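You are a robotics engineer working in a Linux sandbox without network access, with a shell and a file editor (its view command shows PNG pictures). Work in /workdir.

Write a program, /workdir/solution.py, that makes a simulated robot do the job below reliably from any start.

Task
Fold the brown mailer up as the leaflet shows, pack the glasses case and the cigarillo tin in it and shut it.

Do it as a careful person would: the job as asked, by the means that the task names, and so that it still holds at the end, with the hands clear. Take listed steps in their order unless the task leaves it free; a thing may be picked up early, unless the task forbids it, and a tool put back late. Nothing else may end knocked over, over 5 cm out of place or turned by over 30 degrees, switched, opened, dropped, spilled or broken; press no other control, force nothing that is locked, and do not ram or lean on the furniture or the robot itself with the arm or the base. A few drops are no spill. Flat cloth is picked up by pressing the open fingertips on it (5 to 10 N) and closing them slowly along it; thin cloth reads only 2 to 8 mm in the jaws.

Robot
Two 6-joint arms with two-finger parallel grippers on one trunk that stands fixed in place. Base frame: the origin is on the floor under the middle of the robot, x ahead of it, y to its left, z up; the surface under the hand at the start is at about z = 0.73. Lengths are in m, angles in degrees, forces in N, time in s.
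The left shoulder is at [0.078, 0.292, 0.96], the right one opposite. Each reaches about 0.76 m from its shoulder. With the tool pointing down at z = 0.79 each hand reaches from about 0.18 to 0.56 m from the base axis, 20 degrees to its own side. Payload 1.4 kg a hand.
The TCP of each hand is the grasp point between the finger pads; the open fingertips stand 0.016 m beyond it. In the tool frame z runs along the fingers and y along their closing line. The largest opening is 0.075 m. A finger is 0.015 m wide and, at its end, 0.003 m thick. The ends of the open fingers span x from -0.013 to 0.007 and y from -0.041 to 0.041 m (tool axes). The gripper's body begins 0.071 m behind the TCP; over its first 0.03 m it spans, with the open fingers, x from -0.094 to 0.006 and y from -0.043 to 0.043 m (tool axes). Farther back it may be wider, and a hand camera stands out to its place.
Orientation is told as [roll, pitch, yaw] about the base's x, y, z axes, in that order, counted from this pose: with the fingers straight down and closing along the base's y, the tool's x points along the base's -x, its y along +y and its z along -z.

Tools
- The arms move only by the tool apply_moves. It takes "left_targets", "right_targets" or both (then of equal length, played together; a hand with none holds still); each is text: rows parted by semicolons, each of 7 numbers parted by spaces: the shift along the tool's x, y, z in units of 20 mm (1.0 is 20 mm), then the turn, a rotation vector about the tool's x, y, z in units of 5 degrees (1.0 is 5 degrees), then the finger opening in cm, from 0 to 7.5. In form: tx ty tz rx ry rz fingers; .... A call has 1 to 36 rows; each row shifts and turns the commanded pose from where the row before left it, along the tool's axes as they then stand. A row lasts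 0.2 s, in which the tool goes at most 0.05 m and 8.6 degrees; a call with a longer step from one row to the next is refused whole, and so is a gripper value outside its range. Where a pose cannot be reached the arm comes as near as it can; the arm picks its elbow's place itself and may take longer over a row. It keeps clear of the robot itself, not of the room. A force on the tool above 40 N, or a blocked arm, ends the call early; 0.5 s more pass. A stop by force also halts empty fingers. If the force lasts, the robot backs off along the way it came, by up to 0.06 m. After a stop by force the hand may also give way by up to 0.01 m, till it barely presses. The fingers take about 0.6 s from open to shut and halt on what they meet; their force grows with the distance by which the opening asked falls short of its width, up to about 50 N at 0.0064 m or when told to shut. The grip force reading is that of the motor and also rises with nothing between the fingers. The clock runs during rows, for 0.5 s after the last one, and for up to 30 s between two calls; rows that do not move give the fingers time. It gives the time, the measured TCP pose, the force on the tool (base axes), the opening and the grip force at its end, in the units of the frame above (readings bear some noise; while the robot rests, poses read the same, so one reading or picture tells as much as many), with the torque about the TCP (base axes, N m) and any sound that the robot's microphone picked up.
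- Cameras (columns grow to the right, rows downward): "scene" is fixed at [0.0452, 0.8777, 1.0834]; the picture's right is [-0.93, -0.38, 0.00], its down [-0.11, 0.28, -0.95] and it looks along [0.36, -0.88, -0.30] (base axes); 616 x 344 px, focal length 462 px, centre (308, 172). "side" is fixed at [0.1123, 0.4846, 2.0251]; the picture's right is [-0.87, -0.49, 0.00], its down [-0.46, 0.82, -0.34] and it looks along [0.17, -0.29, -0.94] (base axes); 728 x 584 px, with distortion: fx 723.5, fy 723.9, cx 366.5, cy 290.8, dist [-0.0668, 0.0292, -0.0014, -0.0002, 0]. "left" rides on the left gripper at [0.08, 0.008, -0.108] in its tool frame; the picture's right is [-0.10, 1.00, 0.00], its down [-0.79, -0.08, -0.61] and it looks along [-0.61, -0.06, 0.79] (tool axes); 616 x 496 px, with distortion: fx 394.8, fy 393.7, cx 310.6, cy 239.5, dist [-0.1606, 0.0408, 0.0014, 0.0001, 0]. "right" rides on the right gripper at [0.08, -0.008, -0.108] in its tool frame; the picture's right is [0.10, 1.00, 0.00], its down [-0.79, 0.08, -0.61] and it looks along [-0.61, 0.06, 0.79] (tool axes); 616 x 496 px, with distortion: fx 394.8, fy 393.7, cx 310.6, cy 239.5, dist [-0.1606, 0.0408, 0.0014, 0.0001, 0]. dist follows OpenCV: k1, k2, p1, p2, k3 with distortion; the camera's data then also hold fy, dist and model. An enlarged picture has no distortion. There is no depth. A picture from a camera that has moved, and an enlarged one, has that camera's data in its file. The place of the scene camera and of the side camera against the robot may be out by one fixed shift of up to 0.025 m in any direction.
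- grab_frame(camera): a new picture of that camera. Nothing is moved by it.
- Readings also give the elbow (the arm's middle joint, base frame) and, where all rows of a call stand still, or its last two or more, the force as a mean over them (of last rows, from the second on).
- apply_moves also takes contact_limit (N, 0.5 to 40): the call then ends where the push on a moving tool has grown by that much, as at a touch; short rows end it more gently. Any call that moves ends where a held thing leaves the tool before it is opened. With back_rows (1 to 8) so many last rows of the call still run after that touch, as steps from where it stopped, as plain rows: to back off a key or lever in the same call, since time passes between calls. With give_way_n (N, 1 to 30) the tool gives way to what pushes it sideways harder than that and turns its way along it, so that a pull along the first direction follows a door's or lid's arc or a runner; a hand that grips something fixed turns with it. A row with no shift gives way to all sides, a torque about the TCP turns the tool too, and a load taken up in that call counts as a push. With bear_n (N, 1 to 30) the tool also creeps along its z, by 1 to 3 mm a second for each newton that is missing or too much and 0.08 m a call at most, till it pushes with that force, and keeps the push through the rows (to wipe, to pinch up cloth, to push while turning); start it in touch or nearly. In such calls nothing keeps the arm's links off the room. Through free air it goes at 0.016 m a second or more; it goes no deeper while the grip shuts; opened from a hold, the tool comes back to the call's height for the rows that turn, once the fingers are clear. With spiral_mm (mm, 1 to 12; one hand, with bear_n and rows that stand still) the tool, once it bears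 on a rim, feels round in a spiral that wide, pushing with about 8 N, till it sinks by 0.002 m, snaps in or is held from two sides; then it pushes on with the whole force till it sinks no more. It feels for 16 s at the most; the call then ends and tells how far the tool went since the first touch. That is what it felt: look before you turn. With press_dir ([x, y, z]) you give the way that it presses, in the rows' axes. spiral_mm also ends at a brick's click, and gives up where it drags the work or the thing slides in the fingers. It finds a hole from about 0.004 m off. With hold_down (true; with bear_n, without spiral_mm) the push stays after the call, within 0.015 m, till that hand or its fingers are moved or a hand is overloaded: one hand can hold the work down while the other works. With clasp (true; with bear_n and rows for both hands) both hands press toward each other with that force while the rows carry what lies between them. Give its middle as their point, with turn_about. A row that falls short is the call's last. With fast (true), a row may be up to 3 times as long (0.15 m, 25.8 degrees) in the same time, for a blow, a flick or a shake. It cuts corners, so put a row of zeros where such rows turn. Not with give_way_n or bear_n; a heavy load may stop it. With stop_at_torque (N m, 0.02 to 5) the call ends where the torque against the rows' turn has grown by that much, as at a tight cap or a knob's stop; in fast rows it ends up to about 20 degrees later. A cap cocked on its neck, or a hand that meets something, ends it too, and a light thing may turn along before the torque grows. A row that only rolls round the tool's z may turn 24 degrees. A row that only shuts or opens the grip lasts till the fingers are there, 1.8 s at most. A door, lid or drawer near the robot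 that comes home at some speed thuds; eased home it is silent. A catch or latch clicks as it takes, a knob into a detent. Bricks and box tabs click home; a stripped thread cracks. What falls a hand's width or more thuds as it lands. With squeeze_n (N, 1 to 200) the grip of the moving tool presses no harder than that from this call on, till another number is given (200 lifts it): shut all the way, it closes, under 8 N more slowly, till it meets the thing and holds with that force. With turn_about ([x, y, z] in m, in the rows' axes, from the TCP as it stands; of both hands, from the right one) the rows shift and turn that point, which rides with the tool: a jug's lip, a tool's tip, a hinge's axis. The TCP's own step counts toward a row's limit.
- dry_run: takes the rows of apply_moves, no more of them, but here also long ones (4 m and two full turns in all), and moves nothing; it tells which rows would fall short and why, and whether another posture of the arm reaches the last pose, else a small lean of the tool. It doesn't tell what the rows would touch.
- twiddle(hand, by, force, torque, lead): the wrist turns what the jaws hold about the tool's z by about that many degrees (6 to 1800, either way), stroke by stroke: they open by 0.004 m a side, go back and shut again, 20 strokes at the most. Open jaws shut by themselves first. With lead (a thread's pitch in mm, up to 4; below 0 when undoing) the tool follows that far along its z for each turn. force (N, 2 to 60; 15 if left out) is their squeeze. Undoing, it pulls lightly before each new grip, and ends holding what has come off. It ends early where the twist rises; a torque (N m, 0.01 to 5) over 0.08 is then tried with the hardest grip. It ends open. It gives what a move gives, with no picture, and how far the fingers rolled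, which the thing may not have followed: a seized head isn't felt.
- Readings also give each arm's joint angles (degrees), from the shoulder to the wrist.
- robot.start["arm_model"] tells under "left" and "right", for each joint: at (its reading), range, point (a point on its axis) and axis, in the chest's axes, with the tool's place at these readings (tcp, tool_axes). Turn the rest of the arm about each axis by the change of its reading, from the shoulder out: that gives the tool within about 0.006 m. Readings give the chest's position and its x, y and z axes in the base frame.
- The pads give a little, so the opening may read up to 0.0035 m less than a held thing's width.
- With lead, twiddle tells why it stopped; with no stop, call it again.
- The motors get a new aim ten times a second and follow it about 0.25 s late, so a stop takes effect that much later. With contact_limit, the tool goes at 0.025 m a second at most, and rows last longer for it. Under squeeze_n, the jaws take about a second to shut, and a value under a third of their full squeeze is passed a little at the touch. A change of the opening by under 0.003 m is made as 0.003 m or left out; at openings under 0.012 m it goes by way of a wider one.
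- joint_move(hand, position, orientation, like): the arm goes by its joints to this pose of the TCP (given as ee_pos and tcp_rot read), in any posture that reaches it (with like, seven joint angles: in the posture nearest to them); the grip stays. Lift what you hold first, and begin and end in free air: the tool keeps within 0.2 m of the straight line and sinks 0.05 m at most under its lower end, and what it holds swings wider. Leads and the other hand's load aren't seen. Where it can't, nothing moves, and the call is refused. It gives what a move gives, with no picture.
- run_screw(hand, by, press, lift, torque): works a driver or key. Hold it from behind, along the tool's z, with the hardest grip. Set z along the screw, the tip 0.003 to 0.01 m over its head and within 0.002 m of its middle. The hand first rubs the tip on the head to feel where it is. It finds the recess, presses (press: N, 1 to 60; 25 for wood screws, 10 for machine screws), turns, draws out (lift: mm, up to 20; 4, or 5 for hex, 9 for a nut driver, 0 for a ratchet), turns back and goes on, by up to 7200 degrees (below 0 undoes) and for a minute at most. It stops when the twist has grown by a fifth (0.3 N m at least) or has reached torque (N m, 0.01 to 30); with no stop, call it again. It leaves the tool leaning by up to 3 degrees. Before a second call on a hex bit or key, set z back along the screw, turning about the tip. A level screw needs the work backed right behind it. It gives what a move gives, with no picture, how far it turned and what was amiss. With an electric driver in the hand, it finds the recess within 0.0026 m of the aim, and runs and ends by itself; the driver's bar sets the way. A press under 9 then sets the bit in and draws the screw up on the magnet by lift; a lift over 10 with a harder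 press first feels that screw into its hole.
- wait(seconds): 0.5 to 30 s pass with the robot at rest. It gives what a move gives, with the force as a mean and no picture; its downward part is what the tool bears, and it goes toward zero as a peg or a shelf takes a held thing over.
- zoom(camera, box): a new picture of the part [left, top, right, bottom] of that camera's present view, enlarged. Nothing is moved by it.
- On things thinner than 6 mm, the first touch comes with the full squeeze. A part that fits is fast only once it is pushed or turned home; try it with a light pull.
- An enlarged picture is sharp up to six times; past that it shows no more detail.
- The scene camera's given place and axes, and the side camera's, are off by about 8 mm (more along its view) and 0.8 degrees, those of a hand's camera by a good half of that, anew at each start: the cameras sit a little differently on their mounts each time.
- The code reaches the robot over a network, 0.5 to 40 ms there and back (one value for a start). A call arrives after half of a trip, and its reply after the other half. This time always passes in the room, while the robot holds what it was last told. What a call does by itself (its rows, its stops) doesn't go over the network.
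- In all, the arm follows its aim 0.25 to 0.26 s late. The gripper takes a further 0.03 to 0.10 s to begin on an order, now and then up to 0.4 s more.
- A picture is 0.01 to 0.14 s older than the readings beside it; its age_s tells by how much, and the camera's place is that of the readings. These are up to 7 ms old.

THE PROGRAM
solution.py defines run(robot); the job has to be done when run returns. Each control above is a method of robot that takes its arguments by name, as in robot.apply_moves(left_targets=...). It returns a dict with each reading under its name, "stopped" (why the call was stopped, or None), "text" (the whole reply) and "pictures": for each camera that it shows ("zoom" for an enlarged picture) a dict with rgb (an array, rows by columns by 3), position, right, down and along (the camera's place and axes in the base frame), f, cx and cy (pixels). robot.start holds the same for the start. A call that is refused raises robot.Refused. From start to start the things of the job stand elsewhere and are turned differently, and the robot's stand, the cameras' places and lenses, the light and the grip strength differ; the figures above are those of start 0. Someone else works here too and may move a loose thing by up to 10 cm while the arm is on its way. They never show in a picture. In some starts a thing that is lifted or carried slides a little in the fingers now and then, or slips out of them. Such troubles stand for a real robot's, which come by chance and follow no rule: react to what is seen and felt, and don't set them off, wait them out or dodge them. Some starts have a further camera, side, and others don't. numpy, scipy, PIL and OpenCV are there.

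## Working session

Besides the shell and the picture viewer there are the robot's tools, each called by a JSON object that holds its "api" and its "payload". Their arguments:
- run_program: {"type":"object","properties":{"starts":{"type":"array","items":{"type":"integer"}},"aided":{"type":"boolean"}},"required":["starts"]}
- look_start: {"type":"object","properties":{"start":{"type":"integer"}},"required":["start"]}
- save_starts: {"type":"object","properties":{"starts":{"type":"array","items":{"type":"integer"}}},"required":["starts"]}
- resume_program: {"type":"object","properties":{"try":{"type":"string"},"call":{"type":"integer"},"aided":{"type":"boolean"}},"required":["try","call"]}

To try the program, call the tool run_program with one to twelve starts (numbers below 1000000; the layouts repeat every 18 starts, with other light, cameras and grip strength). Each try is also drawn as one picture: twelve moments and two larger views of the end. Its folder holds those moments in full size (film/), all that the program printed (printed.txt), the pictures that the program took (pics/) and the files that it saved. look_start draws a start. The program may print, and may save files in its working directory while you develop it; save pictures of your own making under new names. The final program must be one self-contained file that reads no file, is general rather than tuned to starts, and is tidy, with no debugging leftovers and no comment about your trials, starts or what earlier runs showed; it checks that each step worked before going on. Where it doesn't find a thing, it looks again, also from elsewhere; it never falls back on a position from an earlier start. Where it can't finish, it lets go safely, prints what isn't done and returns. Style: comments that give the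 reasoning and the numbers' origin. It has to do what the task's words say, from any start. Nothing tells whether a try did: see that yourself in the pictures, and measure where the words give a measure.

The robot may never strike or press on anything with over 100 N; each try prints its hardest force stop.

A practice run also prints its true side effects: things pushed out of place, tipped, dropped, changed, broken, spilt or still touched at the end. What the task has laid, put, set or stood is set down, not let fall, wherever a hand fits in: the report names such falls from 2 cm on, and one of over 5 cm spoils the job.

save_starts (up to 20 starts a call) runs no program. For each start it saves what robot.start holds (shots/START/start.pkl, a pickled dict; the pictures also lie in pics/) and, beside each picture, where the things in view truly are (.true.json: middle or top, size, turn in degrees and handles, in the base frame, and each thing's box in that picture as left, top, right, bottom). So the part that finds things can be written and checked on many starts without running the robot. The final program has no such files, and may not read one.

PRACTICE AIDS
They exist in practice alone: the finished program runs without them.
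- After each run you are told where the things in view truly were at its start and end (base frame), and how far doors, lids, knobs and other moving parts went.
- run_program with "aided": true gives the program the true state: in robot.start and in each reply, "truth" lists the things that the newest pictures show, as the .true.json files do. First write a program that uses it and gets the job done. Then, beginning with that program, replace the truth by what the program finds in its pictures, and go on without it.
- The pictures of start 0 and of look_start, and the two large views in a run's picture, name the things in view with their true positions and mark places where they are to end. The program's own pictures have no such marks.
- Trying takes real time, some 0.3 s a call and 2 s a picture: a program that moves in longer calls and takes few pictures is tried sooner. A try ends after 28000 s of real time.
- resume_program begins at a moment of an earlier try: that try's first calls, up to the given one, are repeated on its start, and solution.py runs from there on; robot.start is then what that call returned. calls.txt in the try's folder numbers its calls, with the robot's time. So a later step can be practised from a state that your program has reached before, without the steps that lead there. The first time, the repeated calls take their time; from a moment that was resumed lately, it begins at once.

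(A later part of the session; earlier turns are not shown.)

```bash
cd /workdir; cat dev/arm.py
```

```text
# ---------------------------------------------------------------- moving and looking

FREE = np.zeros(6)
Way = namedtuple('Way', 'p R grip force', defaults=[FREE])  # true pose, opening (cm), and the force and torque to give there
Sweep = namedtuple('Sweep', 'spare true ordered')  # room to spare (m); the arm's balls where it is and where it is told to be


class Lost(Halt):
    """The mailer is not where it was."""


def gap(a, b):
    """Room between the arms. The robot refuses commands that come too close, so the commanded poses count too."""
    if a.true is None or b.true is None:
        return 1.0
    return min(apart(a.true, b.true) - 0.008, apart(a.ordered, b.ordered) - 0.012)


def slack(w, up=0.0):
    return w._replace(p=w.p + UP * up, force=FREE)


def between(a, b, t):
    return Way(a.p + (b.p - a.p) * t, a.R @ rotmat(rotvec(a.R.T @ b.R) * t), b.grip, a.force + (b.force - a.force) * t)


def row_count(a, b, step, deg):
    angle = np.degrees(np.linalg.norm(rotvec(a.R.T @ b.R)))
    return int(np.ceil(max(np.linalg.norm(b.p - a.p) / step, angle / deg, np.linalg.norm(b.force - a.force) / 3, 0.5)))


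def fill(first, ways, step, deg):
    """Way points at most step metres, deg degrees and 3 N apart."""
    out = []
    for a, b in zip([first] + ways, ways):
        n = row_count(a, b, step, deg)
        out += [between(a, b, (i + 1) / n) for i in range(n)]
    return out


class Arm:
    """Keeps apart where the hand should truly be (aim), what the robot was told (cmd), and what it reads."""

    def __init__(self, name, start, world):
        self.name, self.world, self.kin = name, world, world.kin[name]
        self.load = None  # the name of the thing that it carries
        self.sync(start)

    def sync(self, reply):
        """At the start and after a stop, the command is the pose that is read."""
        h = self.name
        grip = 0.0 if reply[h + '_grasp_force'] > 8 else float(np.clip(reply[h + '_opening'] * 100, 0, 7.5))
        self.cmd, self.play = Way(np.array(reply[h + '_ee_pos']), from_rpy(reply[h + '_tcp_rot']), grip), np.zeros(6)
        self.read(reply)
        self.q_aim = self.q_true()
        self.aim = Way(*self.true(), grip)

    def read(self, reply):
        h = self.name
        self.p_read, self.R_read = np.array(reply[h + '_ee_pos']), from_rpy(reply[h + '_tcp_rot'])
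        q = np.radians(np.delete(reply[h + '_joint angles'], 2))
        self.q = self.kin.ik(self.p_read, self.R_read, q, 3)[0]  # the pose has more digits than the angles
        self.lag = self.q - self.kin.ik(self.cmd.p, self.cmd.R, self.q, 8)[0]
        self.opening = reply[h + '_opening']

    def q_true(self):
        return self.q + bend(self.kin, self.q, self.lag) + self.world.offset(self.name, self.q)

    def fk(self, q):
        p, R = self.kin.fk(q)[:2]
        return p + self.world.shift(self.name), R

    def ik(self, way, q=None):
        return self.kin.ik(way.p - self.world.shift(self.name), way.R, self.kin.guess(way.p) if q is None else q)

    def true(self):
        return self.fk(self.q_true())

    def balls(self, q, grip):
        return balls(self.kin, q, grip) + [*self.world.shift(self.name), 0]

    def bodies(self, q, way):
        """The arm's balls where it truly is, and where the robot takes it to be commanded."""
        return self.balls(q, way.grip), balls(self.kin, self.order(q, way.force), way.grip)

    def body(self):
        return Sweep(1, *self.bodies(self.q_aim, self.aim))

    def order(self, q, force, play=0):
        """The joint angles to command so that the arm truly stands at q and gives this force."""
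        lead = play + self.kin.jac(q)[2].T @ force / STIFF
        return q - self.world.offset(self.name, q - self.world.offset(self.name, q)) + lead + bend(self.kin, q, lead)

    def target(self):
        q = self.order(self.q_aim, self.aim.force, self.play)
        return Way(*self.kin.fk(np.clip(q, self.kin.lim[:, 0] + 0.01, self.kin.lim[:, 1] - 0.01))[:2], self.aim.grip)

    def solve(self, ways):
        """Pairs each way point with its joint angles."""
        q, solved = self.q_aim, []
        for way in ways:
            q, err = self.ik(way, q)
            if err > 0.004:
                raise Halt('the %s arm cannot reach %s' % (self.name, np.round(way.p, 3)))
            solved.append((way, q))
        return solved

    def command(self, way, q):
        """Takes this way point as the aim and gives the pose to command. Each joint is led by its friction band."""
        band = dead_band(self.kin, q)
        self.play = np.clip(self.play + 4 * (q - self.q_aim), -band, band)
        self.aim, self.q_aim = way, q
        return self.target()

    def row(self, way):
        a, self.cmd = self.cmd, way
        return ' '.join('%.5f' % x for x in [*(a.R.T @ (way.p - a.p) / 0.02), *(np.degrees(rotvec(a.R.T @ way.R)) / 5), way.grip])


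class Rig:
    """Both arms and the cameras: moves, room checks, detours and pictures."""

    def __init__(self, robot):
        self.robot, self.heard = robot, ''
        start = robot.start
        self.world = World({h: Kin(start['arm_model'][h], np.array(start['chest position'])) for h in HANDS})
        self.arm = {h: Arm(h, start, self.world) for h in HANDS}
        self.scene = View('scene', start['pictures']['scene'])

    def to_base(self, at):
        Rb, c = self.world.frame()
        return c + Rb @ at / 1000

    def to_box(self, p):
        Rb, c = self.world.frame()
        return (p - c) @ Rb * 1000

    def nudged(self, w, by):
        """The way point shifted by so many mm along the box's axes, with no force."""
        return w._replace(p=w.p + self.world.frame()[0] @ by / 1000, force=FREE)

    def way(self, at, R, grip, force=(0, 0, 0), pad=0, tip=None):
        """The way point that puts the fingertips' lowest corner at a place of the box frame, pushing there with this force.

        pad = 1 or -1 names one finger's pad instead of the middle; tip names any other point of the tool."""
        Rb = self.world.frame()[0]
        if tip is None:
            tip = TIP + [np.clip(-0.04 * R[2, 0], -0.005, 0.004), pad * grip / 200, 0]
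        return Way(self.to_base(at) - Rb @ R @ tip, Rb @ R, grip, np.r_[Rb @ force, Rb @ np.cross(R @ tip, force)])

    def send(self, cmds, **options):
        todo = [{h: c[min(i, len(c) - 1)] for h, c in cmds.items()} for i in range(max(map(len, cmds.values())))]
        while todo:
            rows, at = [], {h: self.arm[h].cmd for h in HANDS}
            for then in todo:
                n = max(row_count(at[h], then[h], 0.049, 8.5) for h in then)
                rows += [{h: between(at[h], then[h], (k + 1) / n) for h in then} for k in range(n)]
                at = then
            idle = {h: self.arm[h].cmd for h in HANDS if h not in rows[0]}
            targets = {h + '_targets': ';'.join(self.arm[h].row(r[h]) for r in rows[:36]) for h in rows[0]}
            reply = self.robot.apply_moves(**targets, **options)
            self.heard += reply['text']
            for arm in self.arm.values():
                arm.read(reply)
            todo = rows[36:]
            why = reply['stopped'] or ''.join(line for line in reply['text'].split('\n') if 'out of reach' in line)
            if 'left the tool' in why and not any(arm.load for arm in self.arm.values()):
                # Card that slides between the jaws passes for a lost load; the stop has reset both commands.
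                for arm in self.arm.values():
                    arm.cmd = Way(arm.p_read, arm.R_read, arm.cmd.grip)
                todo = [{**idle, **r} for r in rows[int(re.search(r'row (\d+)', why).group(1)) - 1:]]
            elif why:
                self.resync(reply)
                raise Halt(why)

    def resync(self, reply):
        """A stop resets the commands to the poses that are read; after a row that fell short, a move to that very pose does."""
        for h, arm in self.arm.items():
            told = arm.cmd
            arm.sync(reply)
            if not reply['stopped']:
                try:
                    self.robot.joint_move(hand=h, position=reply[h + '_ee_pos'], orientation=reply[h + '_tcp_rot'], like=reply[h + '_joint angles'])
                except self.robot.Refused:
                    arm.cmd = told

    def move(self, ways, step=0.025, deg=7, rest=0, **options):
        """Takes each hand along its way points, step metres or deg degrees a row, and stays for rest rows."""
        solved = {}
        for h, path in ways.items():
            arm = self.arm[h]
            path = [arm.aim] + fill(arm.aim, path, step, deg)
            if len(ways) == 1 and row_count(*path[-2:], 0.013, 5) > 1:  # stopped abruptly, the arm would overshoot
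                path[-1:-1] = [between(*path[-2:], t) for t in (0.6, 0.9)]
            solved[h] = arm.solve(path[1:] + path[-1:] * rest)
        self.send({h: [self.arm[h].command(*k) for k in path] for h, path in solved.items()}, **options)

    def settle(self, h, tolerance=0.0015, **options):
        """Nudges the joints that friction has left short of their aim, and leaves the others' commands as they are."""
        arm = self.arm[h]
        for _ in range(4):
            p, R = arm.true()
            if np.linalg.norm(p - arm.aim.p) < tolerance and np.linalg.norm(rotvec(R.T @ arm.aim.R)) < 0.03:
                return
            short, band = arm.q_aim - arm.q_true(), dead_band(arm.kin, arm.q_aim)
            matters = (np.linalg.norm(arm.kin.jac(arm.q_aim)[2][:3] * short, axis=0) > tolerance * 0.4) | (np.abs(short) > 0.015)
            push = np.sign(short) * np.maximum(-arm.lag * np.sign(short), 0.8 * band)
            arm.play = np.where(matters, np.clip(push, -2 * band, 2 * band), -arm.lag - short / (1 + GIVE))
            self.send({h: [arm.target()]}, **options)

    def sweep(self, h, ways, off=()):
        """Where the arm would be along these way points, and its least room to its joints' ends, the trunk and the table.

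        off names panels that the arm and its load must keep off."""
        arm = self.arm[h]
        kin, q, spare, bodies = arm.kin, None, 1.0, []
        for w in ways:
            q, err = arm.ik(w, q)
            if err > 0.001:
                return Sweep(-1 - err, None, None)
            bodies.append(arm.bodies(q, w))
            for x, b, margin in zip((q, arm.order(q, w.force)), bodies[-1], (0.008, SHY)):
                # Near its stretched end the elbow is too stiff to push gently. A degree of room counts as 2 mm.
                ends = np.degrees([x - kin.lim[:, 0], kin.lim[:, 1] - x]) - [[0, 0, 20, 2, 2, 1], [0, 0, 6, 2, 2, 1]]
                spare = min(spare, ends.min() * 0.002, off_trunk(b, margin))
            b = bodies[-1][0]
            spare = min(spare, (b[2 * len(FINGER):, 2] - b[2 * len(FINGER):, 3]).min() - TABLE + 0.005)
            if arm.load:
                b = np.vstack([b, *[[*(w.p + w.R @ TIP + UP * 0.007 + unit(w.R[:, 0] * [1, 1, 0]) * d), 0.025] for d in (-0.05, 0, 0.05)]])
            if off:  # a hand at work may use up the 8 mm by which the balls bulge; one that travels strays by 12 mm
                spare = min(spare, self.world.off_card(b, off) + (-0.012 if off is NAMES else 0.008))
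        return Sweep(spare, *[np.vstack(b) for b in zip(*bodies)])

    def room(self, h, ways, **checks):
        s = self.sweep(h, ways, **checks)
        return min(s.spare, gap(s, self.arm[OTHER[h]].body()))

    def best(self, h, options, plan, least=-0.006, enough=0.015, **checks):
        """The first option whose plan leaves enough room, else the roomiest."""
        found = []
        for option in options:
            found.append(self.room(h, plan(option), **checks))
            if found[-1] > enough:
                break
        if max(found) < least:
            raise Halt('the %s arm has no room to work' % h)
        return options[np.argmax(found)]

    def swing(self, h, a, b):
        """Way points between a and b. A wide turn goes joint by joint: the shorter way round may cross the wrist's stop."""
        arm = self.arm[h]
        if np.linalg.norm(rotvec(a.R.T @ b.R)) < 1.5:
            return []
        qa, qb = arm.ik(a)[0], arm.ik(b)[0]
        return [Way(*arm.fk(qa + (qb - qa) * t), b.grip) for t in (0.25, 0.5, 0.75)]

    def travel(self, h, to):
        """Through free air, by the shortest detour that keeps off the card and the other arm."""
        start = slack(self.arm[h].aim)
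        back, aside, grip = -self.world.frame()[0][:, 0], V * SIDE[h], min(start.grip, to.grip)

        def spare(a, b):
            return self.room(h, [a] + fill(a, self.swing(h, a, b) + [b], 0.02, 12), off=NAMES)

        def exits(w):
            """Places near w (cm up, back, aside, rearward), the room missing on the way there, and the room to keep from there on."""
            shifts = [(0, 0, 0, 0), (5, 0, 0, 0), (10, 0, 0, 0), (0, 0, 0, 6), (0, 0, 0, 12), (5, 5, 0, 0), (10, 6, 0, 0),
                      (0, 0, 10, 0), (4, 0, 10, 0), (10, 0, 10, 0), (16, 0, 6, 0), (8, 0, 20, 0)]
            ends = [Way(w.p + np.array(k) / 100 @ [UP, back, aside, -w.R[:, 2]], w.R, grip if any(k) else w.grip) for k in shifts]
            need = min(0.012, spare(w, w) - 0.001)
            return [(e, spare(w, e) - need, min(0.012, spare(e, e) - 0.001)) for e in ends]

        def length(pair):
            return np.linalg.norm(np.diff([start.p, pair[0][0].p, pair[1][0].p, to.p], axis=0), axis=1).sum()

        best, route = -0.02, None
        for (a, lack_a, need_a), (b, lack_b, need_b) in sorted(product(exits(start), exits(to)), key=length):
            if min(lack_a, lack_b) > best:
                score = min(lack_a, lack_b, spare(a, b) - max(0.003, min(need_a, need_b)))
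                if score > best:
                    best, route = score, [start, a, a] + self.swing(h, a, b) + [b, b, to]  # pauses, or the arm would cut the corners
                if score >= 0:
                    break
        if route is None:
            raise Halt('there is no free way for the %s arm' % h)
        route = route[:-2] if np.allclose(route[-2].p, to.p) else route
        # Under a low squeeze limit the jaws close at only 1 cm a second, so an empty hand gets the full one back.
        self.move({h: route}, 0.04, 8, squeeze_n=25 if self.arm[h].load else 50)

    def view(self, name):
        return self.masked(View(name, self.robot.grab_frame(camera=name)['pictures'][name]))

    def close_up(self):
        """The scene camera's view, enlarged on the mailer."""
        Rs, ts = self.world.panels()
        corners = np.vstack([p.outline @ R[:, :2].T + t for R, t, p in zip(Rs, ts, PANELS.values())])
        px, size = self.scene.pix((corners - self.scene.p) @ self.scene.R), self.scene.size
        half = size * min(0.5, ((np.ptp(px, axis=0) / 2 + 30) / size).max())
        middle = np.clip((px.min(0) + px.max(0)) / 2, half, size - half)
        box = np.r_[middle - half, middle + half].astype(int).tolist()
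        return self.masked(View('scene', self.robot.zoom(camera='scene', box=box)['pictures']['zoom']))

    def masked(self, view):
        """Ties a hand's view to its arm, and leaves out what the robot itself hides."""
        if view.name in HANDS:
            arm = self.arm[view.name]
            view.R, view.p = arm.R_read.T @ view.R, arm.R_read.T @ (view.p - arm.p_read)
            view.q, view.bend = arm.q, bend(arm.kin, arm.q, arm.lag)
            g = arm.opening / 2
            finger = np.array([(0.006, g, 0.016), (0.006, g + 0.003, 0.016), (0.006, g + 0.024, -0.06), (0.006, g, -0.06),
                               (-0.094, g, -0.06), (-0.094, g + 0.024, -0.06)])
            palm = np.array(list(product((0.006, -0.094), (-0.065, 0.065), (-0.069, -0.09))))
            for shape in (finger, finger * [1, -1, 1], palm):
                view.hide_shape((shape - view.p - self.world.x[self.world.at[view.name + ' cam'][:3]]) @ view.R)
        Rc, eye, _ = self.world.camera(view, self.world.x)
        for h, arm in self.arm.items():
            if h != view.name:
                b = arm.balls(arm.q_true(), arm.opening * 100)
                view.hide_balls((b[:, :3] - eye) @ Rc, b[:, 3])
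        return view
```

```bash
cd /workdir; cat dev/dbg.py dev/feas.py dev/off.py dev/lg.sh; grep -n "def free_table" -A32 dev/est.py; grep -n "def slide" -B1 -A22 /tmp/dev_054/job.py; grep -n "def back_wall" -A52 /tmp/dev_054/steps.py
```

```text
import pickle, sys, time, traceback
np.set_printoptions(precision=1, suppress=True, linewidth=200)
SHORT = {'front wall': 'front', 'back wall': 'back', 'lid': 'lid'}
for _s, _n in LETTER.items():
    SHORT.update({_s + ' front ear': 'fear' + _n, _s + ' back ear': 'bear' + _n, _s + ' outer wall': 'outer' + _n, _s + ' wall top': 'top' + _n, _s + ' inner wall': 'inner' + _n, _s + ' lid wing': 'wing' + _n})
def truth(r):
    return {t['name'].replace('brown mailer', '').strip() or 'box': t for t in r.get('truth') or []}
def tangles(T):
    return {SHORT.get(n, 'flap' if 'flap' in n else n): t['now'] for n, t in T.items() if 'now' in t}
class Counted:
    npic = 0
    def __init__(self, robot, n=0): self._r, self.n, self.start, self.Refused, self.last, self.pics, self.T = robot, n, robot.start, robot.Refused, robot.start, {}, truth(robot.start)
    def __getattr__(self, k):
        def f(**kw):
            r = getattr(self._r, k)(**kw); self.n += 1
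            if 'time_s' in r: self.last = r
            self.npic += len(r.get('pictures') or ())
            self.T = {**self.T, **truth(r)}
            if r.get('stopped'): log('   STOP', r['stopped'][:150])
            if 'click' in r.get('text', '') or 'thud' in r.get('text', ''): log('   SOUND', re.findall(r'click|thud', r['text']))
            return r
        return f
def log(*a, show=False):
    s = ' '.join(map(str, a)); open('log.txt', 'a').write(s + '\n')
    if show: print(s)
FIX = True
SPLIT = {}
class Job(Job):
    def __init__(self, robot):
        super().__init__(Counted(robot)); self.shown = {}; self.k = 0
    def changes(self):
        T = self.robot.T; new = {n: a for n, a in tangles(T).items() if abs(a - self.shown.get(n, 0)) > 0.9}; self.shown.update(new); b = T.get('box')
        s = ' '.join('%s=%.0f' % x for x in new.items())
        for n in ['box'] + list(GOODS):
            if n in T:
                t = '%s %.0f %.0f%s %.0f t%.0f' % (n[-4:], *np.array(T[n]['centre'][:2]) * 1000, '' if n == 'box' else ' %.0f' % (T[n]['centre'][2] * 1000), T[n].get('yaw', 0) + 90, T[n].get('tilt', 0))
                if self.shown.get('_' + n) != t: s += ' ' + t; self.shown['_' + n] = t
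        return s
    def where(self):
        f = sys._getframe(2)
        while f.f_code.co_name in ('work', 'push_over') and f.f_back: f = f.f_back
        return '%5.1f #%d %s:%d' % (self.robot.last['time_s'], self.robot.n, f.f_code.co_name, f.f_lineno)
    def move(self, ways, *a, **k):
        f = sys._getframe(1)
        while f.f_code.co_name in ('work', 'push_over'): f = f.f_back
        n, c = max(map(len, ways.values())), SPLIT.get(f.f_code.co_name)
        if c and n > 8:
            for i in range(0, n, c): self.move({h: w[i:i + c] or w[-1:] for h, w in ways.items()}, *a, **{**k, 'rest': k.get('rest', 0) * (i + c >= n)})
            return
        try: super().move(ways, *a, **k)
        finally:
            out = []
            for h in ways:
                arm = self.arm[h]; p, R = arm.true(); Rb = self.world.frame()[0]
                out.append('%s %s e%s g%.0f F%s' % (h[0], self.to_box(p + R @ TIP).round().astype(int), ((p + R @ TIP - arm.aim.p - arm.aim.R @ TIP) @ Rb * 1000).round().astype(int), arm.opening * 1000, (np.array(self.robot.last[h + '_ft_force']) @ Rb).round().astype(int)))
            log(self.where(), '|', self.changes(), '|', re.sub(r'\[ +', '[', re.sub(' +', ' ', ' '.join(out))))
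    def masked(self, view):
        view.n = self.robot.npic
        return super().masked(view)
    def errors(self):
        T = self.robot.T; W = self.world
        if 'box' not in T: return None, {}
        box = np.r_[T['box']['centre'][:2], np.radians(T['box']['yaw'] + 90)]; A = W.angles()
        return box, {n: A[n] - a for n, a in tangles(T).items() if n in A}
    def record(self, kind, pre, views, args, where):
        W = self.world; box, E = self.errors()
        slim = [{k: cv2.imencode('.png', a)[1] if k == 'hidden' else a for k, a in vars(v).items() if k not in ('rgb', 'warm', 'light')} for v in views]
        pickle.dump(dict(kind=kind, where=where, pre=pre, post=(W.x.copy(), W.P.copy()), views=slim, args=args, box=box, folds=tangles(self.robot.T)), open('looks.pkl', 'ab'))
        if box is None: return log(where, kind, 'm%.2f' % W.match(views), W.pose * [1000, 1000, 57.3], ' '.join('%s=%.0f' % x for x in W.angles().items() if abs(x[1]) > 2))
        d = (W.pose - box) * [1000, 1000, 57.3]; bad = {}
        for n in 'LR':
            if 'top' + n in E and 'inner' + n in E: E['top' + n] += E.pop('inner' + n)
        E = {n: e for n, e in E.items() if W.loose[HINGES.index(n)]}; bad = [n for n, e in E.items() if abs(e) > 9]
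        log(where, kind.upper(), 'm%.2f' % W.match(views), 'box', d, ' '.join('%s%+.0f' % x for x in E.items() if abs(x[1]) > 2.5), 'FIXED' * bool(FIX and bad))
        if FIX:
            for n in bad:
                for m in [n] + ['inner' + n[-1]] * (n[:3] == 'top'): W.reset(W.hinge(m), np.radians(tangles(self.robot.T)[m]), 0.03)
    def close_up(self):
        v = super().close_up(); self.seen.append(v); return v
    seen = []
    def view(self, name):
        v = super().view(name); self.seen.append(v); return v
    def look(self, slid=1.5, sd=8, others=(), **folds):
        W = self.world; pre = W.x.copy(), W.P.copy(), list(W.doubted); self.seen = []; t = time.process_time()
        try: return super().look(slid, sd, others, **folds)
        finally: self.record('look', pre, self.seen, (slid, sd, folds, others), self.where() + ' %.1fs' % (time.process_time() - t)); self.seen = []
    def calibrate(self):
        W = self.world; pre = W.x.copy(), W.P.copy(), list(W.doubted); self.seen = []
        pickle.dump({h: vars(k) for h, k in W.kin.items()}, open('kin.pkl', 'wb'))
        try: super().calibrate()
        finally: self.record('calib', pre, self.seen, (), self.where()); self.seen = []
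        log('arms', *[np.degrees(W.x[W.at[h]][:6]) for h in HANDS], *[W.x[W.at[h + ' cam'][:3]] * 1000 for h in HANDS], {n: p * [1000, 1000, 57.3] for n, p in self.goods.items()})
    def hold(self, h, w):
        log('   hold', h, self.to_box(w.p + w.R @ TIP).round(), Rotation.from_matrix(self.world.frame()[0].T @ w.R @ R0.T).as_euler('xyz', degrees=True).round()); super().hold(h, w)
    def pair(self, *a, **k):
        o = super().pair(*a, **k); log('   option', o); return o
    def best(self, *a, **k):
        o = super().best(*a, **k); log('   best', o); return o
    def recover(self, trouble, *a):
        log('%5.1f #%d TROUBLE' % (self.robot.last['time_s'], self.robot.n), str(trouble)[:90], show=True); super().recover(trouble, *a)
    def attempt(self, what, *a):
        log('--', self.k, what, '#%d' % self.robot.n)
        try: super().attempt(what, *a)
        except Halt: raise
        except Exception:
            log(traceback.format_exc()); print('ERROR'); raise Halt('error')
        self.k += 1; r, self.robot, self.seen = self.robot, None, []
        pickle.dump(dict(n=r.n, T=r.T, world={k: v for k, v in vars(self.world).items() if k != 'kin'}, kin={h: vars(k) for h, k in self.world.kin.items()}, scene=vars(self.scene),
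                         arm={h: {k: tuple(v) if k in ('aim', 'cmd') else v for k, v in vars(a).items() if k not in ('world', 'kin')} for h, a in self.arm.items()},
                         extra={k: v for k, v in vars(self).items() if k not in ('robot', 'world', 'arm', 'scene')}), open('s%d.pkl' % self.k, 'wb'))
        self.robot = r
def load(robot, path):
    d = pickle.load(open(path, 'rb'))
    def make(cls, v): o = object.__new__(cls); vars(o).update(v); return o
    j = make(Job, d['extra']); j.robot = Counted(robot, d['n']); j.robot.T = d['T']; j.scene = make(View, d['scene'])
    j.world = make(World, d['world']); j.world.kin = {h: make(Kin, d['kin'][h]) for h in HANDS}; j.arm = {}; vars(j.world).setdefault('loose', np.ones(16, bool))
    for h in HANDS:
        a = j.arm[h] = make(Arm, d['arm'][h]); a.aim, a.cmd, a.world, a.kin = Way(*a.aim), Way(*a.cmd), j.world, j.world.kin[h]; vars(a).setdefault('load', None)
    pickle.dump(d['kin'], open('kin.pkl', 'wb'))
    return j
RESUME, LAST = None, 99
def run(robot):
    job = load(robot, RESUME) if RESUME else Job(robot)
    todo = job.steps()[job.k:LAST]
    try:
        while todo:
            job.attempt(*todo[0]); todo.pop(0)
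    except Halt as why:
        log('Not done: %s (%s).' % (todo[0][0], why), show=True)
    try:
        job.hands_off()
        for h in HANDS: job.park(h)
    except (Halt, robot.Refused) as why:
        log('The hands could not be parked (%s).' % why, show=True)
    log('END %.0f s' % job.robot.last['time_s'], show=True)
# planning feasibility of each step at a place, with the arm errors of real calibrations
exec(open('/workdir/dev/off.py').read())
STATES = [('bearR', lambda j: j.back_ear('right'), dict(bearL=88)),
 ('front', lambda j: j.front_wall('left'), dict(bearR=88)),
 ('fearL', lambda j: j.front_ear('left'), dict(front=87, fearL=-16, fearR=-16)),
 ('sideL', lambda j: j.side_up('left', 44, 100), dict(fearL=85)),
 ('fearR', lambda j: j.front_ear('right'), dict(outerL=23, topL=40, innerL=5)),
 ('sideR', lambda j: j.side_up('right', 90, 112), dict(fearR=85)),
 ('back', lambda j: j.back_wall('left'), dict(outerR=48, topR=53, innerR=6))]
def probe(j, act):
    out = {}
    def hold(h, w): out['hold'] = (j.to_box(w.p + w.R @ TIP)[:2].round(), Rotation.from_matrix(j.world.frame()[0].T @ w.R @ R0.T).as_euler('xyz', degrees=True).round()); out['w'] = (h, w)
    def pair(h, options, plan, spots, off=(), *a, **k):
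        o = Bench.pair(j, h, options, plan, spots, off, *a, **k); mine = j.sweep(h, plan(o), off); body = j.sweep(*[out['w'][0], [out['w'][1]]])
        out.update(o=o, spare=(mine.spare, body.spare + .005, gap(mine, body)), ways=plan(o)); raise Stop
    j.hold, j.pair = hold, pair
    try: act(j)
    except Stop: pass
    except Halt: out['spare'] = (-.099,)
    return out
def setup(run, pose, **folds):
    j = ck(run, 1); W = j.world; W.x[W.at['box']] = [pose[0], pose[1], np.radians(pose[2])]; W.x[W.at['fold']] = 0; W.expect(1, **folds); return j
def table(run, pose, only=None, loud=False):
    folds, line = {}, ''
    for name, act, f in STATES:
        folds.update(f)
        if only and name not in only: continue
        r = probe(setup(run, pose, **folds), act)
        line += ' %s %3.0f%s' % (name, min(r['spare']) * 1000, 'mhg'[np.argmin(r['spare'])]) + (' %s %s\n' % (r.get('o'), r.get('hold')) if loud else '')
    return '%s %s:%s' % (run[4:], pose, line)
def many(jobs):
    from multiprocessing import Pool
    with Pool(8) as p:
        for l in p.starmap(table, jobs): print(l)
# offline: load a real checkpoint for planning experiments
import sys, os, glob
os.chdir('/tmp')
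for f in 'base body vis est arm job steps dbg'.split(): exec(compile(open('/workdir/dev/%s.py' % f).read(), f, 'exec'))
class Stop(Exception): pass
class Fake:
    start = {}; Refused = Stop
def ck(run, k):
    return load(Fake(), glob.glob('/workdir/runs/%s/s%d.pkl' % (run, k))[0])
def parts(j, h, ways, other=None):
    arm = j.arm[h]; kin = arm.kin; q = None
    for w in ways:
        q, err = arm.ik(w, q); o = arm.order(q, w.force); b, bo = arm.balls(q, w.grip), balls(kin, o, w.grip)
        d = np.linalg.norm(np.maximum(np.maximum(TRUNK[0][0] - bo[:, :3], bo[:, :3] - TRUNK[1][0]), 0), axis=-1) - bo[:, 3]
        print('  ', h, j.to_box(w.p).round(), 'err %.3f' % err, np.degrees(q).round(), 'beam %.0f/%.0f (ball %d)' % (off_trunk(b, 0) * 1000, d.min() * 1000, d.argmin()),
              '' if other is None else 'other %.0f/%.0f' % (apart(b, other.true) * 1000, apart(bo, other.ordered) * 1000))
#!/bin/bash
# lg.sh RUNDIR [from-step] [to-step]
f=$(ls -d /workdir/runs/$1 | head -1)/log.txt
grep -v " travel:\| lift_off:\| hold:[0-9]* |\| let_go:" $f | sed -n "/^-- ${2:-[0-9]*} /,/^-- ${3:-99} /p" | sed 's/ t0//g; s/ case [-0-9 ]*//; s/ tin [-0-9 ]*//' | cut -c1-${W:-170}
310:    def free_table(self, views):
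311-        """For each cell, the distance to the nearest one that is unseen, or on a sharp edge in half the views of it.
312-
313-        The table is plain and shadows are soft or move with the arms, so that is its rim, or something on it."""
314-        seen = edgy = 0
315-        for view in views:
316-            slope = np.hypot(*np.gradient(cv2.GaussianBlur(view.light, (0, 0), 1.2)))
317-            card = cv2.dilate(self.shadow(self.camera(view, self.x)[1], self.x), np.ones((5, 5)))
318-            seen = seen + self.from_above(view, view.hidden == 0)
319-            edgy = edgy + cv2.dilate(self.from_above(view, slope > 0.025) * (1 - card), np.ones((2, 2)))
320-        taken = (edgy >= 0.45 * seen) & (self.shadow(self.frame()[1] + UP, self.x) == 0)
321-        _, labels, stats, _ = cv2.connectedComponentsWithStats(taken.astype(np.uint8))
322-        taken &= stats[labels, cv2.CC_STAT_AREA] > 100  # smaller specks are bits of shadow
323-        return cv2.distanceTransform((~taken).astype(np.uint8), cv2.DIST_L2, 5) * GRID
324-
325-
326-# ---------------------------------------------------------------- the goods
327-
328-# Length, width and height (m), and a mix of red, green and blue that is high for that thing and not for card or table.
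329-GOODS = {'glasses case': (np.array([0.135, 0.052, 0.021]), (-0.85, 0, 0.85)),
330-         'cigarillo tin': (np.array([0.105, 0.048, 0.018]), (0.75, -1.5, 0.75))}
331-BOARD = 0.008  # thickness of the board on which they lie at first
332-
333-
334-def coloured(view, name):
335-    rgb = cv2.blur(view.rgb, (3, 3))
336-    chroma = rgb @ GOODS[name][1] / (2 * rgb.mean(2) + 25)
337-    table = np.clip(np.percentile(chroma[view.hidden == 0], 70), -0.1, 0.05)  # the colour cast; the things read 0.2 to 0.3 more
338-    return ((chroma > table + 0.12) & (view.hidden == 0)).astype(np.uint8)
339-
340-
341-def find_goods(world, views, name, floor):
342-    """x, y and yaw of the thing, lying at height floor, from the view that shows most of it; None if none shows half of it."""
229-
230:    def slide(self, ways):
231-        """Moves the hands, one of which grips the mailer, so that it comes to its place."""
232-        now = self.world.pose
233-        self.move({h: [self.carried(w, now, p) for p in np.linspace(now, self.place, 5)] for h, w in ways.items()}, 0.012, 3)
234-        for h in ways:
235-            self.settle(h)
236-        self.world.x[self.world.at['box']] = self.place
237-
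238-    def drag(self):
239-        """Slides the mailer to its place: by the left back ear while that is free, else by the front wall."""
240-        h, now = 'left', self.world.pose
241-        self.park('right')
242-        if self.holding(h):
243-            self.lift_off(h)
244-
245-        def handle(o, grip=0):
246-            if self.rolled:
247-                return self.way((-59, 30, 46), lean(o[1], 0, -o[0]), grip, -UP)
248-            return self.on_ear(h, self.angle('back'), o[0], grip, -UP)
249-
250-        o = self.best(h, list(product((0, 12, 24, -12, 36), (90, -90))),
251-                      lambda o: [self.carried(handle(o), now, p) for p in np.linspace(now, self.place, 5)])
252-        self.travel(h, slack(handle(o, 4), 0.045))
179:    def back_wall(self, h):
180-        """Swings the back wall up by its ear, in strokes since the hand can pitch only so far, and keeps it pressed down there."""
181-        s, g = SIDE[h], OTHER[h]
182-
183-        def stroke(start, pitch):
184-            end = min(94, start + 48 - pitch)
185-            return [self.on_ear(h, deg, 48 - end + deg, 0, -UP * np.interp(deg, (55, 90), (0, 6))) for deg in np.linspace(start, end, 9)], end
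186-
187-        for _ in range(8):
188-            start = self.angle('back')
189-            pitch = self.pair(h, [p for p in (-20, -12, -4, 4, 12, 20) if p > min(start - 56, 19)], lambda p: few(stroke(start, p)[0], 3),
190-                              [(-10, -s * 10), (10, -s * 20), (-20, -s * 30)], back=90)
191-            astride = slack(stroke(start, pitch)[0][0])._replace(grip=3)
192-            if np.linalg.norm(astride.p - self.arm[h].aim.p) > 0.03:
193-                self.travel(h, slack(astride, 0.045)._replace(grip=4))
194-                self.look()
195-            ways, end = stroke(start, pitch)
196-            self.move({h: [slack(ways[0])._replace(grip=3)]}, 0.015)
197-            self.move({h: [slack(ways[0])]}, rest=2, squeeze_n=50)
198-            self.gripped(h, 0.003)
199-            if start > 18:  # the lid is off the table, so the mailer now fits where the last steps need it
200-                self.place = FINAL_PLACE + [max(0, min(self.place[0] - FINAL_PLACE[0], 0.01)), 0, 0]
201-            if not self.in_place():
202-                hold, was = self.arm[g].aim, self.world.pose
203-                self.lift_off(g, 0.02)
204-                self.slide({h: slack(ways[0]), g: self.arm[g].aim})
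205-                self.look(8, 5, back=start)
206-                hold = self.carried(hold, was, self.world.pose)
207-                self.move({g: [slack(hold), hold]}, 0.01)
208-                ways = stroke(start, pitch)[0]
209-            self.move({h: ways}, rest=3)
210-            if end > 88:
211-                break
212-            back = ways[::-1][:1 + int(8 * 24 / (end - start))]
213-            self.move({h: back + [slack(back[-1])._replace(grip=3)]}, rest=1)
214-            self.look(3, back=0.37 * end)
215-        else:
216-            raise Halt('the back wall does not stay up')
217-        self.move({h: [self.on_ear(h, 91, 45, 0, -10 * UP)]})
218-        self.lift_off(g, 0.11)
219-        self.look(3, 5, back=89)
220-
221-    def roll(self, h):
222-        """Rolls a side wall over its two ears with the corner in the open jaws, pinches it, and presses its tabs home."""
223-        s, n = SIDE[h], LETTER[h]
224-        e, outer, hook = s * V, self.angle('outer' + n), self.angle('top' + n, 'inner' + n)
225-        pinched = outer + hook > 240
226-
227-        def at(u, pitch, v, z, tilt, grip, inward, down):
228-            return self.way((u, s * v, z), lean(0, pitch, -s * tilt), grip, -e * inward - UP * down, s)
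229-
230-        def swing(o):
231-            """The inner finger leads the hook over the ears, the outer one brings the wall up behind it."""
```

```bash
cd /workdir; W=200 dev/lg.sh 057_start5 12 14 | grep -v "back_wall" | head -60; echo; for s in 3 8; do W=200 dev/lg.sh 057_start$s 12 14 | grep "roll:\|SOUND\|STOP" | grep -v LOOK | tail -16; echo; done
```

```text
-- 12 raise the back wall and roll the right side #232
   hold right [ -6. -11.   5.] [ 22. -23.  -9.]
365.3 #237 hold:1238 0.4s LOOK m0.90 box [ 0.2 -0.   0.4] topL+4 bearR-3 
   option -4
   option -12
   option -12
   option -20
   best (15, 40)
422.9 #275 roll:1567 0.3s LOOK m0.92 box [ 0.  -1.1  0. ] front+3 topL+4 bearL-4 
431.1 #276 roll:1568 | fearR=90 outerR=90 topR=98 bearR=90 innerR=62 box 381 181 3 | r [18 -82 29] e[-10 6 -4] g25 F[-3 -1 7]
433.2 #277 roll:1571 | bearL=88 topR=74 innerR=106 box 386 179 6 | r [27 -91 30] e[-5 4 -2] g9 F[1 4 -2]
   SOUND ['click', 'click']
435.3 #278 roll:1575 | topR=81 innerR=99 | r [30 -90 24] e[-2 5 6] g10 F[-5 0 11]
436.8 #279 roll:1575 | topR=87 innerR=94 | r [30 -89 24] e[-2 6 6] g10 F[-2 -1 16]
   best 0.08
440.9 #284 roll:1582 0.3s LOOK m0.88 box [ 0.2 -1.7 -0.1] front+3 topL+4 
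   best 0.08
444.8 #289 first_side:1598 1.3s LOOK m0.91 box [ 0.6 -1.1  0.4] front+4 topL+3 
-- 13 roll the left side #289
   hold right [ -7. -48.   5.] [  4. -25.  27.]
450.2 #293 hold:1238 0.4s LOOK m0.91 box [ 0.9 -1.   0.1] front+3 topL+3 
   option (15, 40)
457.9 #298 roll:1567 0.7s LOOK m0.81 box [-0.1  0.3 -0.2] front+4 topL+4 
466.5 #299 roll:1568 | fearL=90 outerL=90 topL=95 innerL=67 bearL=90 box 385 177 6 | l [13 85 25] e[-16 -2 -8] g25 F[-8 1 13]
468.5 #300 roll:1571 | topL=74 innerL=106 back=88 box 388 177 5 | l [18 93 25] e[-14 -2 -7] g9 F[-2 1 0]
   SOUND ['click', 'click']
470.0 #301 roll:1575 | topL=90 innerL=90 | l [21 93 21] e[-11 -2 3] g10 F[-17 1 32]
   STOP stopped in row 4 (left hand): the force on the tool passed its limit at 44 N (the readings are from after the stop); the commanded pose is now the mea
471.3 #302 roll:1575 | back=89 | l [21 93 21] e[0 0 0] g10 F[-5 1 9]
471.3 #302 TROUBLE stopped in row 4 (left hand): the force on the tool passed its limit at 44 N (the readings
   best 0.04
   best 0.04
477.7 #309 recover:1871 7.5s LOOK m0.94 box [ 0.3 -0.2 -0.2] fearL-4 front+3 topL+7 bearL-3 
   hold right [ -7. -48.   5.] [  4. -25.  27.]
488.6 #313 hold:1238 0.4s LOOK m0.95 box [ 0.4 -0.5 -0.1] fearL-4 front+3 topL+7 bearL-4 
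   option (15, 40)
494.3 #318 roll:1567 0.4s LOOK m0.92 box [1.2 1.8 0.4] fearL-4 front+3 topL+7 bearL-4 
497.1 #319 roll:1568 |  | l [23 100 24] e[-8 5 -8] g30 F[0 0 1]
499.0 #320 roll:1571 |  box 385 156 10 | l [26 94 25] e[-6 0 -7] g9 F[2 -3 -1]
500.6 #321 roll:1575 |  box 386 157 9 | l [30 94 26] e[-2 -1 8] g9 F[-13 2 22]
502.1 #322 roll:1575 |  | l [30 94 26] e[-1 -1 8] g9 F[-15 2 29]
   STOP stopped in row 2 (left hand): the force on the tool passed its limit at 68 N (the readings are from after the stop); the commanded pose is now the mea
502.9 #323 roll:1571 | topL=92 innerL=87 | l [29 93 23] e[0 0 0] g16 F[-3 0 5]
502.9 #323 TROUBLE stopped in row 2 (left hand): the force on the tool passed its limit at 68 N (the readings
   best 0.04
   best 0.04
509.4 #330 recover:1871 8.2s LOOK m0.92 box [0.9 0.1 0.3] fearL-4 front+3 topL+12 bearL-4 
   best (0, -90)
527.3 #335 drag:1311 0.4s LOOK m0.89 box [ 0.5 -0.8  0.1] fearL-5 front+3 topL+12 bearL-4 
529.1 #336 drag:1312 |  | l [-64 33 43] e[-5 3 -3] g40 F[1 1 2]
530.5 #337 drag:1313 | front=90 box 380 138 12 | l [-61 32 42] e[-2 2 -4] g2 F[-1 -1 3]
532.8 #338 drag:1315 |  box 376 169 1 t1 | l [-51 74 43] e[-6 2 -3] g2 F[3 -2 -1]
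   best 0.05
538.5 #347 drag:1319 0.4s LOOK m0.95 box [ 0.6 -2.  -0.7] fearL-5 topL+12 bearL-4 
   hold right [ -8. -47.   5.] [  2. -22.  58.]
549.4 #352 hold:1238 0.4s LOOK m0.93 box [ 0.5 -0.9 -0.6] fearL-4 topL+11 bearL-4 
   option (15, 40)
556.1 #357 roll:1567 0.4s LOOK m0.89 box [-0.1  0.7 -0.4] fearL-4 topL+11 bearL-4 
559.0 #358 roll:1568 |  | l [25 99 27] e[-6 4 -4] g30 F[0 0 2]
561.0 #359 roll:1571 | innerL=88 box 382 167 0 | l [26 95 26] e[-6 0 -6] g9 F[3 -1 0]

417.5 #272 roll:1568 | innerR=65 topR=96 outerR=90 fearR=90 bearR=90 box 378 185 4 | r [16 -80 27] e[-13 8 -6] g25 F[-4 0 7]
419.5 #273 roll:1571 | bearL=88 innerR=109 topR=71 box 381 184 6 | r [23 -89 28] e[-9 6 -4] g9 F[2 4 -3]
   SOUND ['click', 'click']
421.1 #274 roll:1575 | innerR=100 topR=80 | r [24 -89 27] e[-8 6 9] g10 F[-5 -1 11]
422.6 #275 roll:1575 | innerR=98 topR=83 | r [25 -87 25] e[-7 8 7] g9 F[-4 0 18]
452.8 #295 roll:1568 | fearL=90 innerL=62 topL=99 outerL=90 bearL=90 box 382 183 6 | l [11 85 26] e[-18 -3 -7] g25 F[-7 2 14]
455.2 #296 roll:1571 | innerL=94 topL=76 box 386 184 4 | l [16 88 26] e[-16 -7 -6] g16 F[-4 3 3]
457.2 #297 roll:1571 | innerL=111 topL=69 front=86 back=86 box 387 184 4 | l [18 93 26] e[-14 -2 -4] g8 F[-7 -1 6]
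   SOUND ['click', 'click']
458.8 #298 roll:1575 | innerL=90 topL=90 front=89 back=89 | l [22 92 19] e[-10 -3 1] g9 F[-12 2 23]
460.3 #299 roll:1575 |  | l [23 92 21] e[-8 -3 2] g9 F[-10 1 31]

407.8 #271 roll:1568 | innerR=66 topR=95 outerR=90 bearR=90 fearR=90 bearL=90 box 375 180 3 | r [19 -82 29] e[-10 6 -4] g24 F[-4 0 8]
409.7 #272 roll:1571 | innerR=109 topR=71 bearL=88 box 378 179 5 | r [26 -91 30] e[-6 4 -2] g9 F[0 5 -2]
   SOUND ['click', 'click']
411.8 #273 roll:1575 | innerR=99 topR=81 box 379 179 6 | r [29 -90 25] e[-2 5 7] g10 F[-5 -3 10]
413.3 #274 roll:1575 | innerR=98 topR=82 | r [29 -89 25] e[-3 6 7] g10 F[-4 0 18]
443.4 #294 roll:1568 | fearL=90 innerL=64 topL=97 outerL=90 bearL=90 box 380 177 6 | l [12 84 25] e[-16 -4 -8] g25 F[-8 2 16]
445.8 #295 roll:1571 | innerL=89 topL=80 box 382 178 5 | l [17 87 25] e[-15 -8 -7] g18 F[-6 1 3]
447.8 #296 roll:1571 | innerL=109 topL=71 front=87 back=86 box 384 178 4 | l [20 91 25] e[-11 -3 -5] g8 F[-1 -1 -4]
   SOUND ['click', 'click']
449.3 #297 roll:1575 | innerL=90 topL=90 front=89 back=89 | l [24 91 21] e[-8 -4 3] g10 F[-14 1 28]
450.8 #298 roll:1575 |  | l [23 92 19] e[-8 -3 1] g10 F[-13 1 33]
```

```bash
cd /workdir/dev; cat tab.py looks.py; grep -n "def pose" -B2 -A6 est.py; grep -n "def lock" -A12 est.py; grep -n "def expect" -A14 est.py; cat /workdir/dev/lay.py 2>/dev/null | head -5; ls /workdir/runs | tail -30
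```

```text
exec(open('/workdir/dev/looks.py').read())
def calib(run):
    r=[r for r in records(run) if r['kind']=='calib'][-1]; return world_of(r,'post'), views_of(r)
def crop(T):
    a=cell([0.15,-0.25,0]).astype(int); b=cell([0.8,0.55,0]).astype(int); return T[a[1]:b[1],a[0]:b[0]][::-1,::-1]
# offline replay of recorded looks
exec(open('/workdir/dev/rec.py').read())
import json
def records(run):
    d=glob.glob('/workdir/runs/%s/'%run)[0]; f=open(d+'looks.pkl','rb'); out=[]
    while True:
        try: r=pickle.load(f)
        except EOFError: break
        r['dir']=d; out.append(r)
    return out
def views_of(r):
    vs=[]
    for s in r['views']:
        names=sorted(glob.glob(r['dir']+'pics/*.png')); names=[n for n in names if not n.split('/')[-1].startswith('000')]
        n=names[s['n']-1]
        pic=json.load(open(n[:-3]+'json')); pic['rgb']=cv2.imread(n)[...,::-1]
        v=View(s['name'],pic); vars(v).update(s); v.hidden=cv2.imdecode(s['hidden'],0); vs.append(v)
    return vs
def world_of(r,which='pre'):
    kin={}
    for h,d in pickle.load(open(r['dir']+'kin.pkl','rb')).items(): kin[h]=object.__new__(Kin); vars(kin[h]).update(d)
    W=World(kin); W.x,W.P=[a.copy() for a in r[which][:2]]; W.doubted=list(r['pre'][2]) if which=='pre' else []
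    return W
def true_x(W,r):
    x=W.x.copy(); x[W.at['box']]=r['box']
    for n,a in r['folds'].items():
        if n in HINGES: x[W.hinge(n)]=np.radians(a)
    return x
def find(run,call): return [r for r in records(run) if '#%d '%call in r['where']][0]
67-
68-    @property
69:    def pose(self):
70-        return self.x[self.at['box']]
71-
72-    def frame(self, x=None):
73-        bx, by, heading = (self.x if x is None else x)[self.at['box']]
74-        return rotmat(UP * heading), np.array([bx, by, TABLE])
75-
107:    def lock(self, *names):
108-        """These creases are held square from now on."""
109-        self.expect(0.1, **dict.fromkeys(names, 90))
110-        self.loose[[HINGES.index(n) for n in names]] = False
111-
112-    def drift(self, mm):
113-        """The mailer may have slid by so much (and turned as much, 0.17 m out), and what stands may have given a little."""
114-        box, folds = self.at['box'], self.at['fold']
115-        self.P[box, box] += (mm / 1000 / np.array([1, 1, 0.17])) ** 2
116-        off_table = (np.abs(self.x[folds]) > 0.05) @ CARRIES[:, 1:]
117-        self.P[folds, folds] += off_table * self.loose * np.radians(0.3 * min(mm, 4)) ** 2
118-
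119-    def camera(self, view, x):
101:    def expect(self, sd, **folds):
102-        """These creases should now stand so, give or take sd; from 5 degrees on, the next update searches their whole range."""
103-        for name, deg in folds.items():
104-            self.reset(self.hinge(name), np.radians(deg), np.radians(sd))
105-        self.doubted = self.doubted + [name for name in folds if sd >= 5]
106-
107-    def lock(self, *names):
108-        """These creases are held square from now on."""
109-        self.expect(0.1, **dict.fromkeys(names, 90))
110-        self.loose[[HINGES.index(n) for n in names]] = False
111-
112-    def drift(self, mm):
113-        """The mailer may have slid by so much (and turned as much, 0.17 m out), and what stands may have given a little."""
114-        box, folds = self.at['box'], self.at['fold']
115-        self.P[box, box] += (mm / 1000 / np.array([1, 1, 0.17])) ** 2
048_start0
048_start13
048_start16
048_start2
049_start0
049_start13
049_start16
049_start2
050_start2
051_start16
052_start16
053_start16
054_start0
054_start11
054_start13
054_start2
054_start3
054_start5
054_start8
054_start9
055_start11
056_start11
057_start0
057_start1
057_start11
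057_start17
057_start3
057_start5
057_start8
057_start9
```

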